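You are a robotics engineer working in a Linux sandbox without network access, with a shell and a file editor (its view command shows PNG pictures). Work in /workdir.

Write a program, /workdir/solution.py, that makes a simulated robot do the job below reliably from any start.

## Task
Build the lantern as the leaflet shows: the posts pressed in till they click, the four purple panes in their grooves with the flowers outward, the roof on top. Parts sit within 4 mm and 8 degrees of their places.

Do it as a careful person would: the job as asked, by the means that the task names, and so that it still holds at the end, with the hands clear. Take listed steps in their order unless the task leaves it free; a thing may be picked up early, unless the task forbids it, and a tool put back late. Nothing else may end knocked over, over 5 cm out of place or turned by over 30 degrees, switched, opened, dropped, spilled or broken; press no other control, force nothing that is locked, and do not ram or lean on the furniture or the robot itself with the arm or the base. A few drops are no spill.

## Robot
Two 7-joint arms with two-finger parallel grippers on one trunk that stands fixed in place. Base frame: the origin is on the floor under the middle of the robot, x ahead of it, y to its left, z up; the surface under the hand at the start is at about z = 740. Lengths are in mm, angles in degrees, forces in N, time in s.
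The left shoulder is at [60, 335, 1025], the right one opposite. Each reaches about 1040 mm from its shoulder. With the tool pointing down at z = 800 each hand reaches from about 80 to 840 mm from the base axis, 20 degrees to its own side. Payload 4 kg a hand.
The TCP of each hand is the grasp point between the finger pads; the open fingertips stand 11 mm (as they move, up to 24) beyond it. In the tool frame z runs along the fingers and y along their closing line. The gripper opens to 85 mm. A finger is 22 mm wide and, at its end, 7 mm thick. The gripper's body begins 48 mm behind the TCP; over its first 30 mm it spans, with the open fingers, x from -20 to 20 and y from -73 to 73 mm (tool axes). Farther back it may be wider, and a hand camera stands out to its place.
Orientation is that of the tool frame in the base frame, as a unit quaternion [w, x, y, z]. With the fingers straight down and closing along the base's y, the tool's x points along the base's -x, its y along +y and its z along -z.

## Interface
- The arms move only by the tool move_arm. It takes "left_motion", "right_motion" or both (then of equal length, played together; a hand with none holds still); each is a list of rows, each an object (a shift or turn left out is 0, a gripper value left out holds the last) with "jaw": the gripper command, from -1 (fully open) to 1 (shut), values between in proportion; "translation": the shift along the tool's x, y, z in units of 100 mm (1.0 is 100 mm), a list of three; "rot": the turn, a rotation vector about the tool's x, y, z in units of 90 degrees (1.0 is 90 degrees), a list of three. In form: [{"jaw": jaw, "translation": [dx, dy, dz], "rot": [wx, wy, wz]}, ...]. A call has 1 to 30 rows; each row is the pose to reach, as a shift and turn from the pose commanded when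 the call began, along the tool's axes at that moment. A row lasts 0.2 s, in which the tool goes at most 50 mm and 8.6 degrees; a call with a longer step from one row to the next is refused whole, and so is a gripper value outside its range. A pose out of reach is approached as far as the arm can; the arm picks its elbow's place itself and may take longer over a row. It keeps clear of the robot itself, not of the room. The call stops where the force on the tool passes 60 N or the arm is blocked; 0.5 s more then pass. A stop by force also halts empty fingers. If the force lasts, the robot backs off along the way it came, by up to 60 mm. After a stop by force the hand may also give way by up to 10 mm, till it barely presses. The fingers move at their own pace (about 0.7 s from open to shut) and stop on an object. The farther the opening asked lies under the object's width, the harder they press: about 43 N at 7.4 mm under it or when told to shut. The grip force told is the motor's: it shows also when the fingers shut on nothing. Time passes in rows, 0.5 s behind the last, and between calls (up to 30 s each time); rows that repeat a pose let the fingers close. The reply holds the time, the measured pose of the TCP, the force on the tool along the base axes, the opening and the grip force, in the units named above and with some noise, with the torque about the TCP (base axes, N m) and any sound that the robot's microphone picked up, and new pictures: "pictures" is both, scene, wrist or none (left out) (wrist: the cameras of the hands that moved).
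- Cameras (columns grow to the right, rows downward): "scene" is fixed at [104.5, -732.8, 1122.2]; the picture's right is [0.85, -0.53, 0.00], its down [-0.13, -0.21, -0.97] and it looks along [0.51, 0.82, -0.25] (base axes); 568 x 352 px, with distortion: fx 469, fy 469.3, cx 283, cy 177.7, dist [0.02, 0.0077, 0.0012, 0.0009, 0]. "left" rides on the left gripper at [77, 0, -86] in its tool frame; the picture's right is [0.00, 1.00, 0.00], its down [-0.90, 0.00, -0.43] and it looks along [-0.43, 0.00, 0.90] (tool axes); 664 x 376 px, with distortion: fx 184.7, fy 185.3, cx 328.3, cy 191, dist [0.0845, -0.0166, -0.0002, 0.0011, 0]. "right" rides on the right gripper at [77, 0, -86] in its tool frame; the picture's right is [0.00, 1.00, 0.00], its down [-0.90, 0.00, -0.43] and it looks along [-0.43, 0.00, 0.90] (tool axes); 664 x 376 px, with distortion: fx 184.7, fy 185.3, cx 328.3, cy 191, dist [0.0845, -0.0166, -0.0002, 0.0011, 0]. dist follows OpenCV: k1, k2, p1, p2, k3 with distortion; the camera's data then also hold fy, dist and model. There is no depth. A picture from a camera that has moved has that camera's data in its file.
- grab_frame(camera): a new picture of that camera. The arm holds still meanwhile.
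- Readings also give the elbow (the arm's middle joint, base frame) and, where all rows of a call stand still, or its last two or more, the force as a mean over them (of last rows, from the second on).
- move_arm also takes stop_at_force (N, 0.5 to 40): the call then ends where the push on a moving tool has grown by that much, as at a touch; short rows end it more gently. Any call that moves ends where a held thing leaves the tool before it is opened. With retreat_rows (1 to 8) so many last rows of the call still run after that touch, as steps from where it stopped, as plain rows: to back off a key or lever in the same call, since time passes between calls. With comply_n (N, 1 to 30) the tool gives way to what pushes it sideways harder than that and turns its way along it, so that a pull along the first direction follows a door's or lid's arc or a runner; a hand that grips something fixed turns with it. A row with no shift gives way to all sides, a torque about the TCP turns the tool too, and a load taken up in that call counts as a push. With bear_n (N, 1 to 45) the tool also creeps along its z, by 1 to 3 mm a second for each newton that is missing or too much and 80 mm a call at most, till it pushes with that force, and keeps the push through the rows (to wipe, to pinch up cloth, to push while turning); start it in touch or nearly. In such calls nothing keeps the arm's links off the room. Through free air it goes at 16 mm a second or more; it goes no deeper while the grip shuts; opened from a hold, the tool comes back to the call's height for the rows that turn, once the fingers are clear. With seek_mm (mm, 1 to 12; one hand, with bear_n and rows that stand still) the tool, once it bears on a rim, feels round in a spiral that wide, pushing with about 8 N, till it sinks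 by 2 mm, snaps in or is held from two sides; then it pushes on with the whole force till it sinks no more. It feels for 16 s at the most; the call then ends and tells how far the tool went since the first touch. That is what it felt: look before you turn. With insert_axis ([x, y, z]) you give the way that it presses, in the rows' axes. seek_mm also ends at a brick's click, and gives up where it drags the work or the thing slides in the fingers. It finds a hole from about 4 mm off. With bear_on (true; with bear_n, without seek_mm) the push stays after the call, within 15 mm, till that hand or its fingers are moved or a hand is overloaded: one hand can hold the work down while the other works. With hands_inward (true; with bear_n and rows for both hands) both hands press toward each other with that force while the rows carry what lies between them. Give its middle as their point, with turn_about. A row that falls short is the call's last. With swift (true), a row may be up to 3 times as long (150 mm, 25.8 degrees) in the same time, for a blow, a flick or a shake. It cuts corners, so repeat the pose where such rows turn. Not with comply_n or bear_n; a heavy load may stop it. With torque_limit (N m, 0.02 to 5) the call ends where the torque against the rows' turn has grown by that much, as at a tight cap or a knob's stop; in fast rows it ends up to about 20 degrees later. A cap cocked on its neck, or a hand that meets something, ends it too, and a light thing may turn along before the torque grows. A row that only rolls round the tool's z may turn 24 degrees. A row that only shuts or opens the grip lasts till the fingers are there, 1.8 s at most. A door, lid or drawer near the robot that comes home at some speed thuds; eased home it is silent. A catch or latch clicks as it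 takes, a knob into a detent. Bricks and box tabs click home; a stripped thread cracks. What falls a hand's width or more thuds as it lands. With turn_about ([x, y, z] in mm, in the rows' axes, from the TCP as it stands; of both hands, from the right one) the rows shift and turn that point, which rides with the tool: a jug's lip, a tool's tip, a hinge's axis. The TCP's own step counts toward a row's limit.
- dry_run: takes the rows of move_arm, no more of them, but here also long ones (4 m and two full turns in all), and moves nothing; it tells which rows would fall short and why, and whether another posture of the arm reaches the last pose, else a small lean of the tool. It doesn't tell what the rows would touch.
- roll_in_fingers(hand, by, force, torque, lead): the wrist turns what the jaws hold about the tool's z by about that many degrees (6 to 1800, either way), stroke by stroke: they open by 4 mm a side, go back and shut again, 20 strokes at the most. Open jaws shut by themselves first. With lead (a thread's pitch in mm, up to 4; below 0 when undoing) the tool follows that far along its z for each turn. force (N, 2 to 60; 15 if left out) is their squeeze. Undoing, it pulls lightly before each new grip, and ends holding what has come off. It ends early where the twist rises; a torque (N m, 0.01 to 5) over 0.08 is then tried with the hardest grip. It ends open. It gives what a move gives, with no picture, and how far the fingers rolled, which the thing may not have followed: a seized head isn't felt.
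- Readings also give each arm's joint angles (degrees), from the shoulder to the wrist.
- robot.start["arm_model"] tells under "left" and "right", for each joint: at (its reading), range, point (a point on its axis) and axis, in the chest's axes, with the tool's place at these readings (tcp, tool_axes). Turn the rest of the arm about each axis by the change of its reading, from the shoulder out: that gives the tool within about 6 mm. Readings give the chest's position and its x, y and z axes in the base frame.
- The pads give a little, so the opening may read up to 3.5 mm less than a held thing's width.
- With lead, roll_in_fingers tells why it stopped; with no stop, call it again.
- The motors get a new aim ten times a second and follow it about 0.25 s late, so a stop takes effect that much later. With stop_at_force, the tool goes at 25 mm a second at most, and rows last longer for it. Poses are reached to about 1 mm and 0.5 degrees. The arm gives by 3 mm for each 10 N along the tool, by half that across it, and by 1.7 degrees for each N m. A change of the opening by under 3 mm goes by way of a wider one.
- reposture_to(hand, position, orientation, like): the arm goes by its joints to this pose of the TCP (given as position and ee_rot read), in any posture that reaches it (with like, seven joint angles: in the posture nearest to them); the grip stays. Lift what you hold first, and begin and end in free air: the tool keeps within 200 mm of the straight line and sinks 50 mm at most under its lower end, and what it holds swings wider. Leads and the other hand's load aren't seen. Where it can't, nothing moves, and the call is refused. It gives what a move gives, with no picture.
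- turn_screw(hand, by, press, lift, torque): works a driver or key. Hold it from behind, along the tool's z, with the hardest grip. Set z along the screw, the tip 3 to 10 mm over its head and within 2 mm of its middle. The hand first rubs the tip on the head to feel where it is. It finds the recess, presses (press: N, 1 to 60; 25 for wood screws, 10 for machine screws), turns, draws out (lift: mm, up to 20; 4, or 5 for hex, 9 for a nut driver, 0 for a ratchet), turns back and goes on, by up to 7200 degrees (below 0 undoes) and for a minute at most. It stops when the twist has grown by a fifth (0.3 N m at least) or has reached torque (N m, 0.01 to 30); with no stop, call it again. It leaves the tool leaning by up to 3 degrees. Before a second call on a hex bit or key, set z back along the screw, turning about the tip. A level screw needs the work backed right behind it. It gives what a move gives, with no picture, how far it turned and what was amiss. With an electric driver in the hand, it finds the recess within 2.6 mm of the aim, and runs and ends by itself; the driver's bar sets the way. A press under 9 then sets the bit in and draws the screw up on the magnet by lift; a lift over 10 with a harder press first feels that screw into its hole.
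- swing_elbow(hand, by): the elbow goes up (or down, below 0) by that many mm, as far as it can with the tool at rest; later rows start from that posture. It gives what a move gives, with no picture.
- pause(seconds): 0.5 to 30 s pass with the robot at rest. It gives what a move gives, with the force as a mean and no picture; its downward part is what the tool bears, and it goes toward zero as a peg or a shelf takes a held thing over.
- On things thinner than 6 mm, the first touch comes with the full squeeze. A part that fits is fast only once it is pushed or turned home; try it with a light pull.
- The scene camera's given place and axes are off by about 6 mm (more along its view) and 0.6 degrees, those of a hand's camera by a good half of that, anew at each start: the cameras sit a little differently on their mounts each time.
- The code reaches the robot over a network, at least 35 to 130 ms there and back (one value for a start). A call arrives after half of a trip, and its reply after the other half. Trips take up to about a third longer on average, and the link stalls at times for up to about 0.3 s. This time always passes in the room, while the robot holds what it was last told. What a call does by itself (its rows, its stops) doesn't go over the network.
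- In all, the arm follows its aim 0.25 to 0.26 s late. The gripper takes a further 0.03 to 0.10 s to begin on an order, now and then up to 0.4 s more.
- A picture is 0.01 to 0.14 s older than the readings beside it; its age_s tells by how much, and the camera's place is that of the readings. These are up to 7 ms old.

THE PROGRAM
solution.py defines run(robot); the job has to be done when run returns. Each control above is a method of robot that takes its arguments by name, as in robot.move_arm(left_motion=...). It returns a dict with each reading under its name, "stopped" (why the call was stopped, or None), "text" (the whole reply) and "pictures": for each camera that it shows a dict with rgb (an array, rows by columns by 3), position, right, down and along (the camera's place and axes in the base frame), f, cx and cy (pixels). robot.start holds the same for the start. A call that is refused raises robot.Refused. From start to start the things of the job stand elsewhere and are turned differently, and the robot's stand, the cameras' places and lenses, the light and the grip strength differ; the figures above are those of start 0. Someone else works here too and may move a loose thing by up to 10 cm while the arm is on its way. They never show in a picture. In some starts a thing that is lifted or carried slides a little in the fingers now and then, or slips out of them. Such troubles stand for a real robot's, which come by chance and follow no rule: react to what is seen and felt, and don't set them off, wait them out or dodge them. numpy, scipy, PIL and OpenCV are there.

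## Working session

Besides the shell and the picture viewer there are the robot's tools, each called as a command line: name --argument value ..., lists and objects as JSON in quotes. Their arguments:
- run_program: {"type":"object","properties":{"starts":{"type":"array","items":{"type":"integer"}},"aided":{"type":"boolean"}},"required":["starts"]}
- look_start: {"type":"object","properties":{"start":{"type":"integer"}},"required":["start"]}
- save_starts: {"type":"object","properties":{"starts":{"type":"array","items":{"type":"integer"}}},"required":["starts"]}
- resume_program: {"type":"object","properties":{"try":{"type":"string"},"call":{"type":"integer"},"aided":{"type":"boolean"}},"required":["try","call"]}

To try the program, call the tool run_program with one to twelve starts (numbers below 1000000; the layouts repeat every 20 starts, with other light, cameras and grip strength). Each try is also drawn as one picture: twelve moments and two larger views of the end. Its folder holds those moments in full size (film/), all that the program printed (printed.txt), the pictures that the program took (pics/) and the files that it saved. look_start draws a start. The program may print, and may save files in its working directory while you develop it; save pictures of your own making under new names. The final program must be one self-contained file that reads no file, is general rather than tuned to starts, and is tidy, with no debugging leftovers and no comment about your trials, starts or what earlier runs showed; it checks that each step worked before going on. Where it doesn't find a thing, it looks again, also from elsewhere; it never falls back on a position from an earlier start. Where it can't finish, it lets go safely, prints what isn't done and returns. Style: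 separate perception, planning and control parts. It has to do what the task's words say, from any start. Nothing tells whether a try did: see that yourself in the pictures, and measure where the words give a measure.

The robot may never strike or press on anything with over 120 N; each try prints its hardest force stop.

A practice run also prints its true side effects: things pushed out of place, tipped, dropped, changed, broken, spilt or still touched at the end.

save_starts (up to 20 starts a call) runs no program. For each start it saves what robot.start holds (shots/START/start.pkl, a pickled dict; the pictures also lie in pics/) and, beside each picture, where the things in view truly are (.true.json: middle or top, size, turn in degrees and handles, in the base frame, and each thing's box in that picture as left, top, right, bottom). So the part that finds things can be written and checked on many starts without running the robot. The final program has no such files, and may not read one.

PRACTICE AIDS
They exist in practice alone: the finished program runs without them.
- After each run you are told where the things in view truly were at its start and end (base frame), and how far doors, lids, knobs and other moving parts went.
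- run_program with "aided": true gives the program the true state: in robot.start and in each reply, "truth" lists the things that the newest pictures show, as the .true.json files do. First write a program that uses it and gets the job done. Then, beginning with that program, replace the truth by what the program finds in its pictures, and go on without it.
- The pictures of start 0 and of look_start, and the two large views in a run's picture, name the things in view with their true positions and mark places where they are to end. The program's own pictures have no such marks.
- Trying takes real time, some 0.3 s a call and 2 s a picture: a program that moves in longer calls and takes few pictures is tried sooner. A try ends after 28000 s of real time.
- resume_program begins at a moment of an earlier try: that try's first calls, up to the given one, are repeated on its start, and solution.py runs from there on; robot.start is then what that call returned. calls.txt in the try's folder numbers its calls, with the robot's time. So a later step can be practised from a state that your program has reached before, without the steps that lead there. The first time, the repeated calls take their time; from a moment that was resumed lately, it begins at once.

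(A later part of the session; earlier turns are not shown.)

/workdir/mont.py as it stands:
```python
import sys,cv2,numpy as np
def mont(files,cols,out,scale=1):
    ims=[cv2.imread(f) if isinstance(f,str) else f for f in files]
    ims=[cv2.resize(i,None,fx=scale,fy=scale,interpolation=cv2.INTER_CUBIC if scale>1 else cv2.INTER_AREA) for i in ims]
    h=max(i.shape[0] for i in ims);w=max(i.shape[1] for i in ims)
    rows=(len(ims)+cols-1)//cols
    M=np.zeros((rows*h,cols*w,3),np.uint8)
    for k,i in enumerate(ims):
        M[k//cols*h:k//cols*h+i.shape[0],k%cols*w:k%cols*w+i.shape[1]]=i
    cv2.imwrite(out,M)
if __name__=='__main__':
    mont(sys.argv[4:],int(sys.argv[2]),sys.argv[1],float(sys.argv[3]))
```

View /workdir/v/a.png

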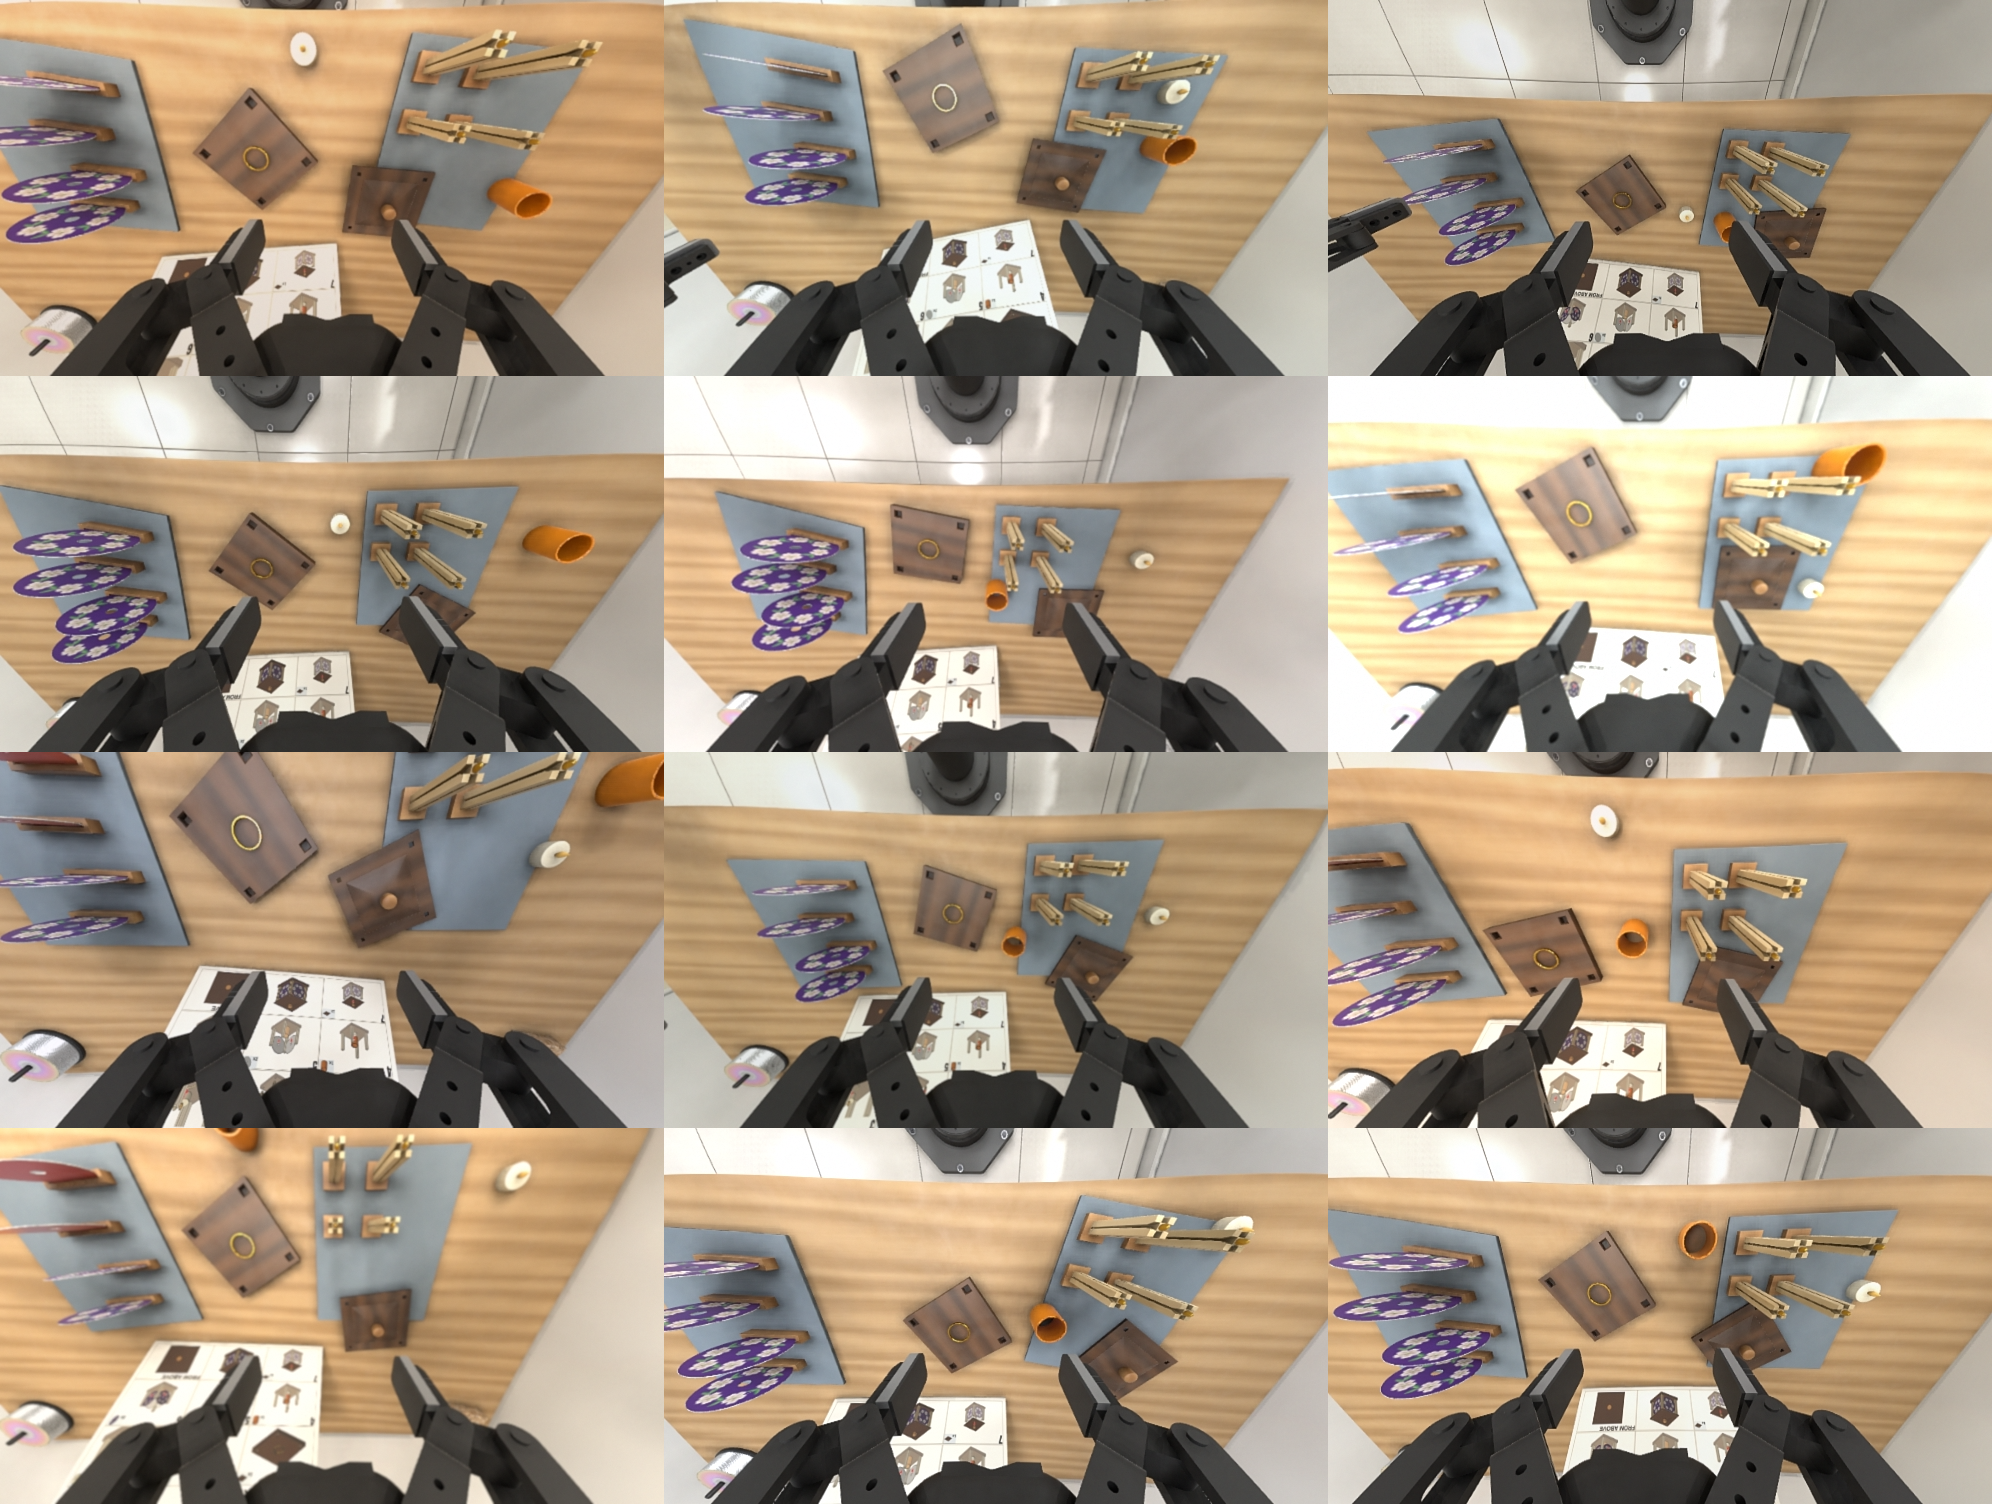

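run_program --starts '[0]' --aided true

```text
start 0: the program ran to its end; ended at 79 s after 59 calls; force stops 0; side effects: none; picture: runs/004_start0/film.png
truly, at the start (base frame, mm): lantern base middle [542.0, 14.0, 751.0], turned -49.0 degrees; battery candle middle [382.0, 110.0, 760.0], turned -68.0 degrees; amber shade middle [611.0, 491.0, 778.0], turned 146.0 degrees; purple pane middle [434.0, -230.0, 812.0], turned -98.0 degrees; purple pane middle [500.0, -269.0, 812.0], turned -98.0 degrees; purple pane middle [573.0, -249.0, 812.0], turned -98.0 degrees; purple pane middle [638.0, -288.0, 812.0], turned -98.0 degrees; lantern roof middle [643.0, 267.0, 771.0], turned -5.0 degrees; grooved post middle [414.0, 372.0, 821.0], turned -97.0 degrees; grooved post middle [405.0, 297.0, 821.0], turned -97.0 degrees; grooved post middle [489.0, 363.0, 821.0], turned -97.0 degrees; grooved post middle [480.0, 288.0, 821.0], turned -97.0 degrees; pane board middle [542.0, -297.0, 754.0], turned -98.0 degrees; post board middle [536.0, 377.0, 750.0], turned -97.0 degrees; lantern leaflet middle [870.0, -34.0, 873.0], turned -85.0 degrees
truly, at the end (base frame, mm): lantern base middle [545.0, 23.0, 751.0], turned -32.0 degrees; battery candle middle [382.0, 110.0, 760.0], turned -68.0 degrees; amber shade middle [611.0, 491.0, 778.0], turned 146.0 degrees; purple pane middle [434.0, -230.0, 812.0], turned -98.0 degrees; purple pane middle [500.0, -269.0, 812.0], turned -98.0 degrees; purple pane middle [573.0, -249.0, 812.0], turned -98.0 degrees; purple pane middle [638.0, -288.0, 812.0], turned -98.0 degrees; lantern roof middle [643.0, 267.0, 771.0], turned -5.0 degrees; grooved post middle [414.0, 372.0, 821.0], turned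 -97.0 degrees; grooved post middle [405.0, 297.0, 821.0], turned -97.0 degrees; grooved post middle [489.0, 363.0, 821.0], turned -97.0 degrees; grooved post middle [480.0, 288.0, 821.0], turned -97.0 degrees; pane board middle [542.0, -297.0, 754.0], turned -98.0 degrees; post board middle [536.0, 377.0, 750.0], turned -97.0 degrees; lantern leaflet middle [870.0, -34.0, 873.0], turned -85.0 degrees
0.6, 289.8, 905.4] F [-0.7, 0.3, -0.6] T [-0.01, -0.01, -0.01] w 85.2 0.1 J [-38.6, 66.8, -97.9, 102.0, 65.7, 91.8, 121.8] stop None
 t 33.6 cmd [448.7 291.6 909. ] pos [448.6, 296.1, 903.9] F [-0.8, -0.9, 0.5] T [0.02, 0.02, -0.01] w 85.2 0.1 J [-41.7, 65.7, -99.3, 108.1, 64.0, 90.2, 118.7] stop None
 t 36.4 cmd [431.2 263.5 914. ] pos [431.9, 266.1, 910.7] F [-0.6, 0.5, -0.3] T [-0.01, -0.02, 0.02] w 85.2 0.0 J [-36.0, 70.5, -106.5, 109.9, 66.0, 97.6, 153.7] stop None
 t 38.5 cmd [399.8 254.8 914. ] pos [404.7, 257.6, 910.6] F [-0.9, 0.3, -0.1] T [0.01, -0.03, 0.04] w 85.2 0.0 J [-27.0, 84.9, -123.9, 114.7, 69.8, 117.5, 175.3] stop None
 t 44.3 cmd [459. 110. 799.] pos [483.0, 120.4, 796.7] F [-0.4, 0.2, 0.4] T [0.0, 0.02, 0.0] w 85.2 0.1 J [-13.0, 71.7, -80.8, 98.9, 73.2, 78.1, 89.8] stop None
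 t 46.7 cmd [366. 110. 801.] pos [390.9, 110.3, 798.1] F [-0.7, -0.5, 0.2] T [-0.01, 0.01, 0.01] w 85.2 0.1 J [5.2, 49.5, -60.7, 127.9, 87.8, 58.1, 46.6] stop None
 t 54.8 cmd [688. 491. 837.] pos [656.8, 528.8, 837.1] F [-0.3, 0.4, 0.2] T [0.03, 0.03, -0.01] w 85.2 0.0 J [-42.7, 76.8, -84.5, 58.4, 75.8, 91.8, 157.3] stop None
 t 56.7 cmd [613. 491. 847.] pos [581.7, 519.5, 843.9] F [0.4, 0.0, 0.2] T [0.0, -0.01, 0.0] w 85.2 0.0 J [-52.5, 74.1, -86.8, 78.1, 73.7, 89.8, 147.1] stop None
 t 61.0 cmd [694.8 262.5 833. ] pos [696.4, 303.5, 827.8] F [0.0, 0.3, 0.5] T [-0.03, -0.02, -0.01] w 85.2 0.1 J [-20.9, 76.7, -81.9, 56.7, 74.7, 90.2, 142.5] stop None
 t 64.5 cmd [642.4 267.8 838. ] pos [641.4, 303.5, 835.2] F [1.2, -0.7, 0.0] T [-0.01, -0.04, 0.0] w 85.2 0.1 J [-24.2, 90.6, -112.2, 71.9, 97.7, 110.5, 175.5] stop None
 t 65.5 cmd [640.8 242.1 838. ] pos [641.4, 303.5, 835.3] F [0.4, -0.9, -0.4] T [0.06, 0.0, 0.0] w 85.2 0.0 J [-24.2, 90.6, -112.2, 71.9, 97.7, 110.5, 175.5] stop None
 t 70.9 cmd [ 436.  -230.3  913. ] pos [436.2, -228.3, 911.6] F [0.5, -0.4, -0.3] T [0.02, 0.06, 0.0] w 85.3 0.1 J [-25.1, 32.5, -58.4, 107.6, 32.4, 58.3, 125.0] stop None
 t 73.7 cmd [ 435.6 -228.8  913. ] pos [436.2, -227.5, 912.2] F [-0.3, -0.5, 0.5] T [-0.02, 0.01, 0.0] w 85.3 0.0 J [-29.8, 39.3, -70.2, 107.2, 41.1, 64.1, 160.7] stop None
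 t 76.6 cmd [ 434.3 -228.   913. ] pos [435.0, -226.7, 912.6] F [-0.2, -0.5, 0.0] T [0.0, 0.0, -0.02] w 85.3 0.0 J [-26.4, 77.6, -113.2, 107.3, 70.1, 107.5, 175.5] stop None
 t 78.6 cmd [ 444.7 -153.7  898. ] pos [446.4, -150.6, 896.9] F [-0.2, -0.1, 0.0] T [0.01, 0.03, 0.02] w 85.3 0.0 J [-16.5, 75.3, -105.4, 101.8, 71.9, 101.3, 172.9] stop None
```

```bash
cd /workdir; cat runs/004_start0/printed.txt | cut -c1-230 | head -50; ls runs/004_start0; python3 - <<'E'
import pickle
L=pickle.load(open('runs/004_start0/log.pkl','rb'))
for tag,side,o in L:
    b=[t for t in o.get('truth',{}) ] 
    print(tag,o.get('time'),[(t['centre'],t['yaw']) for t in b if t['name']=='lantern base'])
E
```

```text
 t 2.8 cmd [ 560.   14. 1000.] pos [559.6, 11.3, 999.8] F [-0.6, -0.1, -1.0] T [-0.01, -0.01, -0.01] w 85.2 0.0 J [18.4, 45.9, -35.6, 52.7, 24.8, 87.6, 133.9] stop None
 t 3.9 cmd [ 560.   14. 1000.] pos [559.6, 11.8, 1000.3] F [0.4, 0.7, -0.3] T [0.02, 0.05, 0.0] w 85.2 0.0 J [18.3, 45.8, -35.7, 52.9, 24.7, 87.5, 133.9] stop None
 t 5.1 cmd [ 560.   14. 1000.] pos [559.6, 11.8, 1000.1] F [-0.9, 1.1, -0.6] T [-0.03, 0.0, 0.01] w 85.2 0.0 J [18.3, 45.8, -35.7, 52.9, 24.7, 87.5, 133.9] stop None
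 t 6.2 cmd [ 560.   14. 1000.] pos [559.6, 11.8, 1000.2] F [0.9, 0.0, -0.4] T [0.01, -0.01, 0.02] w 85.2 0.0 J [18.3, 45.8, -35.7, 52.9, 24.7, 87.5, 133.9] stop None
 t 7.3 cmd [ 560.   14. 1000.] pos [559.6, 11.8, 1000.2] F [0.1, -1.1, 0.0] T [0.01, -0.01, -0.06] w 85.2 0.0 J [18.3, 45.8, -35.7, 52.9, 24.7, 87.5, 133.9] stop None
dict_keys(['stopped', 'text', 'taken', 'truth', 'pictures']) taken
 t 9.8 cmd [568.   14.  833.5] pos [564.7, 13.7, 834.2] F [-0.4, -0.3, 1.3] T [0.01, -0.03, 0.02] w 85.2 0.0 J [16.7, 54.3, -32.8, 68.5, 29.0, 65.1, 129.5] stop None
 t 12.6 cmd [566.7 -10.7 805. ] pos [566.6, -10.1, 805.5] F [0.2, -0.4, 0.1] T [0.03, 0.03, -0.02] w 85.2 0.2 J [16.0, 60.7, -41.4, 65.4, 38.6, 67.0, 168.2] stop None
 t 14.9 cmd [542.  -12.  833.5] pos [552.9, -10.4, 821.0] F [0.4, -0.2, -0.1] T [-0.01, -0.01, 0.0] w 85.2 0.1 J [7.6, 85.9, -100.9, 67.7, 90.3, 101.5, 175.4] stop None
 t 15.9 cmd [530.   2. 862.] pos [553.0, -10.5, 821.3] F [0.5, -0.5, 0.1] T [-0.01, -0.02, -0.04] w 85.2 0.0 J [7.6, 85.9, -100.9, 67.7, 90.3, 101.5, 175.3] stop None
 t 18.1 cmd [542.  -35.  790.2] pos [589.5, -17.8, 770.2] F [-8.9, 3.5, 25.4] T [-0.17, -0.01, -0.18] w 87.2 5.2 J [30.1, 87.9, -88.1, 6.9, 83.8, 110.1, 170.5] stop None
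STOP stopped in row 9 (left hand): the held thing left the tool; the commanded pose is now the measured one
 t 20.7 cmd [581.3  18.1 771.4] pos [581.3, 18.1, 771.4] F [-1.0, -0.4, 3.4] T [0.09, 0.08, 0.04] w 86.0 0.8 J [2.6, 88.7, -93.1, 51.1, 72.2, 94.5, 98.9] stop stopped in row 9 (left hand): the held thing left the tool; the command
 t 23.1 cmd [560.4  32.4 833.5] pos [561.0, 34.9, 832.3] F [-0.3, -0.7, 1.0] T [0.04, 0.02, -0.05] w 85.2 0.1 J [0.5, 77.8, -89.1, 72.4, 78.1, 92.2, 62.2] stop None
 t 25.9 cmd [544.   14.  909.5] pos [545.2, 16.5, 907.5] F [0.1, 0.3, -0.3] T [0.0, 0.01, -0.01] w 85.2 0.0 J [3.7, 73.2, -95.1, 68.2, 76.1, 100.1, 106.2] stop None
 t 31.9 cmd [481.4 287.6 909. ] pos [480.6, 289.8, 905.4] F [-0.7, 0.3, -0.6] T [-0.01, -0.01, -0.01] w 85.2 0.1 J [-38.6, 66.8, -97.9, 102.0, 65.7, 91.8, 121.8] stop None
 t 33.6 cmd [448.7 291.6 909. ] pos [448.6, 296.1, 903.9] F [-0.8, -0.9, 0.5] T [0.02, 0.02, -0.01] w 85.2 0.1 J [-41.7, 65.7, -99.3, 108.1, 64.0, 90.2, 118.7] stop None
 t 36.4 cmd [431.2 263.5 914. ] pos [431.9, 266.1, 910.7] F [-0.6, 0.5, -0.3] T [-0.01, -0.02, 0.02] w 85.2 0.0 J [-36.0, 70.5, -106.5, 109.9, 66.0, 97.6, 153.7] stop None
 t 38.5 cmd [399.8 254.8 914. ] pos [404.7, 257.6, 910.6] F [-0.9, 0.3, -0.1] T [0.01, -0.03, 0.04] w 85.2 0.0 J [-27.0, 84.9, -123.9, 114.7, 69.8, 117.5, 175.3] stop None
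 t 44.3 cmd [459. 110. 799.] pos [483.0, 120.4, 796.7] F [-0.4, 0.2, 0.4] T [0.0, 0.02, 0.0] w 85.2 0.1 J [-13.0, 71.7, -80.8, 98.9, 73.2, 78.1, 89.8] stop None
 t 46.7 cmd [366. 110. 801.] pos [390.9, 110.3, 798.1] F [-0.7, -0.5, 0.2] T [-0.01, 0.01, 0.01] w 85.2 0.1 J [5.2, 49.5, -60.7, 127.9, 87.8, 58.1, 46.6] stop None
 t 54.8 cmd [688. 491. 837.] pos [656.8, 528.8, 837.1] F [-0.3, 0.4, 0.2] T [0.03, 0.03, -0.01] w 85.2 0.0 J [-42.7, 76.8, -84.5, 58.4, 75.8, 91.8, 157.3] stop None
 t 56.7 cmd [613. 491. 847.] pos [581.7, 519.5, 843.9] F [0.4, 0.0, 0.2] T [0.0, -0.01, 0.0] w 85.2 0.0 J [-52.5, 74.1, -86.8, 78.1, 73.7, 89.8, 147.1] stop None
 t 61.0 cmd [694.8 262.5 833. ] pos [696.4, 303.5, 827.8] F [0.0, 0.3, 0.5] T [-0.03, -0.02, -0.01] w 85.2 0.1 J [-20.9, 76.7, -81.9, 56.7, 74.7, 90.2, 142.5] stop None
 t 64.5 cmd [642.4 267.8 838. ] pos [641.4, 303.5, 835.2] F [1.2, -0.7, 0.0] T [-0.01, -0.04, 0.0] w 85.2 0.1 J [-24.2, 90.6, -112.2, 71.9, 97.7, 110.5, 175.5] stop None
 t 65.5 cmd [640.8 242.1 838. ] pos [641.4, 303.5, 835.3] F [0.4, -0.9, -0.4] T [0.06, 0.0, 0.0] w 85.2 0.0 J [-24.2, 90.6, -112.2, 71.9, 97.7, 110.5, 175.5] stop None
 t 70.9 cmd [ 436.  -230.3  913. ] pos [436.2, -228.3, 911.6] F [0.5, -0.4, -0.3] T [0.02, 0.06, 0.0] w 85.3 0.1 J [-25.1, 32.5, -58.4, 107.6, 32.4, 58.3, 125.0] stop None
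 t 73.7 cmd [ 435.6 -228.8  913. ] pos [436.2, -227.5, 912.2] F [-0.3, -0.5, 0.5] T [-0.02, 0.01, 0.0] w 85.3 0.0 J [-29.8, 39.3, -70.2, 107.2, 41.1, 64.1, 160.7] stop None
 t 76.6 cmd [ 434.3 -228.   913. ] pos [435.0, -226.7, 912.6] F [-0.2, -0.5, 0.0] T [0.0, 0.0, -0.02] w 85.3 0.0 J [-26.4, 77.6, -113.2, 107.3, 70.1, 107.5, 175.5] stop None
 t 78.6 cmd [ 444.7 -153.7  898. ] pos [446.4, -150.6, 896.9] F [-0.2, -0.1, 0.0] T [0.01, 0.03, 0.02] w 85.3 0.0 J [-16.5, 75.3, -105.4, 101.8, 71.9, 101.3, 172.9] stop None
calls.txt
film
film.png
log.pkl
pics
printed.txt
solution.py
x None [([542.0, 14.0, 751.0], -49.0)]
base None [([542.0, 14.0, 751.0], -49.0)]
base None [([542.0, 14.0, 751.0], -49.0)]
base None [([542.0, 14.0, 751.0], -49.0)]
base None [([542.0, 14.0, 751.0], -49.0)]
base None [([542.0, 9.0, 751.0], -46.0)]
base None [([545.0, 23.0, 751.0], -32.0)]
base None [([545.0, 23.0, 751.0], -32.0)]
base None [([545.0, 23.0, 751.0], -32.0)]
post None [([545.0, 23.0, 751.0], -32.0)]
post None [([545.0, 23.0, 751.0], -32.0)]
post None [([545.0, 23.0, 751.0], -32.0)]
post None [([545.0, 23.0, 751.0], -32.0)]
candle None [([545.0, 23.0, 751.0], -32.0)]
candle None [([545.0, 23.0, 751.0], -32.0)]
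shade None [([545.0, 23.0, 751.0], -32.0)]
shade None [([545.0, 23.0, 751.0], -32.0)]
roof None [([545.0, 23.0, 751.0], -32.0)]
roof None [([545.0, 23.0, 751.0], -32.0)]
roof None [([545.0, 23.0, 751.0], -32.0)]
pane None [([545.0, 23.0, 751.0], -32.0)]
pane None [([545.0, 23.0, 751.0], -32.0)]
pane None [([545.0, 23.0, 751.0], -32.0)]
pane None [([545.0, 23.0, 751.0], -32.0)]
```

```bash
cd /workdir; python3 - <<'E'
import pickle,numpy as np
np.set_printoptions(precision=4,suppress=True,linewidth=200)
for i in range(20):
    s=pickle.load(open(f'shots/{i}/start.pkl','rb'))
    out=[]
    for side in ['left','right']:
        p=s['pictures'][side]
        R=np.array(s['chest axes']).T@np.array(s['arm_model'][side]['tool_axes']).T
        t=R.T@(p['position']-s[side+'_position'])
        a=R.T@p['along']
        out+=[t.round(1),round(np.degrees(np.arctan2(-a[0],a[2])),2),p['f'],p['cx'],p['cy'],p['rgb'].shape[:2],p['dist'][:2]]
    print(i,*out)
print(s['arm_model']['left']['point'][0], s['arm_model']['left']['range'])
from mont import mont
L=pickle.load(open('runs/004_start0/log.pkl','rb'))
ims=[o['pictures'][side]['rgb'][:290,110:560,::-1] for tag,side,o in L if tag in('post','candle')]
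mont(ims,2,'v/a.png',2)
ims=[o['pictures'][side]['rgb'][:290,110:560,::-1] for tag,side,o in L if tag in('shade','pane')]
mont(ims,2,'v/b.png',2)
E
```

```text
0 [ 77.   -0.3 -86.1] 25.46 184.7 328.3 191.0 (376, 664) [ 0.0845 -0.0166] [ 77.1  -0.4 -86.4] 25.49 184.7 328.3 191.0 (376, 664) [ 0.0845 -0.0166]
1 [ 76.8   0.6 -86.4] 25.49 184.7 328.3 191.0 (376, 664) [ 0.0845 -0.0166] [ 76.7   0.4 -86.4] 25.52 184.7 328.3 191.0 (376, 664) [ 0.0845 -0.0166]
2 [ 77.1  -0.4 -86.5] 25.49 184.7 328.3 191.0 (376, 664) [ 0.0845 -0.0166] [ 77.3  -0.1 -86.4] 25.48 184.7 328.3 191.0 (376, 664) [ 0.0845 -0.0166]
3 [ 77.1  -0.4 -86.3] 25.47 184.7 328.3 191.0 (376, 664) [ 0.0845 -0.0166] [ 77.1  -0.3 -86.4] 25.46 184.7 328.3 191.0 (376, 664) [ 0.0845 -0.0166]
4 [ 77.4  -0.5 -86.9] 25.54 184.7 328.3 191.0 (376, 664) [ 0.0845 -0.0166] [ 77.   -0.2 -86.1] 25.54 184.7 328.3 191.0 (376, 664) [ 0.0845 -0.0166]
5 [ 74.1   0.1 -81. ] 25.49 184.7 328.3 191.0 (376, 664) [ 0.0845 -0.0166] [ 76.9   0.5 -86.3] 25.49 184.7 328.3 191.0 (376, 664) [ 0.0845 -0.0166]
6 [ 76.4  -0.3 -86.6] 25.51 184.7 328.3 191.0 (376, 664) [ 0.0845 -0.0166] [ 76.8  -0.1 -86.4] 25.51 184.7 328.3 191.0 (376, 664) [ 0.0845 -0.0166]
7 [ 76.2  -0.5 -84.9] 25.46 184.7 328.3 191.0 (376, 664) [ 0.0845 -0.0166] [ 76.8  -0.2 -86.4] 25.45 184.7 328.3 191.0 (376, 664) [ 0.0845 -0.0166]
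8 [ 76.8   0.2 -86.3] 25.52 184.7 328.3 191.0 (376, 664) [ 0.0845 -0.0166] [ 76.7   0.4 -86.4] 25.53 184.7 328.3 191.0 (376, 664) [ 0.0845 -0.0166]
9 [ 76.9  -0.3 -86. ] 25.4 184.7 328.3 191.0 (376, 664) [ 0.0845 -0.0166] [ 77.    0.  -86.5] 25.43 184.7 328.3 191.0 (376, 664) [ 0.0845 -0.0166]
10 [ 76.9   0.5 -86.3] 25.47 184.7 328.3 191.0 (376, 664) [ 0.0845 -0.0166] [ 76.8   0.2 -86.3] 25.47 184.7 328.3 191.0 (376, 664) [ 0.0845 -0.0166]
11 [ 76.7   0.1 -86.3] 25.45 184.7 328.3 191.0 (376, 664) [ 0.0845 -0.0166] [ 76.8   0.1 -86.2] 25.45 184.7 328.3 191.0 (376, 664) [ 0.0845 -0.0166]
12 [ 77.3  -0.6 -86.1] 25.52 184.7 328.3 191.0 (376, 664) [ 0.0845 -0.0166] [ 76.9  -0.1 -86.4] 25.53 184.7 328.3 191.0 (376, 664) [ 0.0845 -0.0166]
13 [ 76.8  -0.2 -86.4] 25.5 184.7 328.3 191.0 (376, 664) [ 0.0845 -0.0166] [ 76.8  -0.1 -86.2] 25.46 184.7 328.3 191.0 (376, 664) [ 0.0845 -0.0166]
14 [ 77.3   0.1 -86.4] 25.54 184.7 328.3 191.0 (376, 664) [ 0.0845 -0.0166] [ 77.   -0.  -86.4] 25.53 184.7 328.3 191.0 (376, 664) [ 0.0845 -0.0166]
15 [ 76.5  -0.3 -86.3] 25.51 184.7 328.3 191.0 (376, 664) [ 0.0845 -0.0166] [ 76.8  -0.1 -86.5] 25.49 184.7 328.3 191.0 (376, 664) [ 0.0845 -0.0166]
16 [ 77.    0.2 -86.4] 25.62 184.7 328.3 191.0 (376, 664) [ 0.0845 -0.0166] [ 76.6   0.1 -86.2] 25.61 184.7 328.3 191.0 (376, 664) [ 0.0845 -0.0166]
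17 [ 76.4  -0.3 -86.5] 25.51 184.7 328.3 191.0 (376, 664) [ 0.0845 -0.0166] [ 77.2  -0.  -86.4] 25.48 184.7 328.3 191.0 (376, 664) [ 0.0845 -0.0166]
18 [ 77.3  -0.3 -86.3] 25.42 184.7 328.3 191.0 (376, 664) [ 0.0845 -0.0166] [ 76.8  -0.2 -86.4] 25.42 184.7 328.3 191.0 (376, 664) [ 0.0845 -0.0166]
19 [ 76.5   0.6 -86.4] 25.5 184.7 328.3 191.0 (376, 664) [ 0.0845 -0.0166] [ 76.8   0.5 -86.3] 25.5 184.7 328.3 191.0 (376, 664) [ 0.0845 -0.0166]
[60.0, 330.0, -128.4] [[-175.0, 175.0], [-126.0, 126.0], [-175.0, 175.0], [2.0, 145.0], [-175.0, 175.0], [-117.0, 117.0], [-175.0, 175.0]]
```

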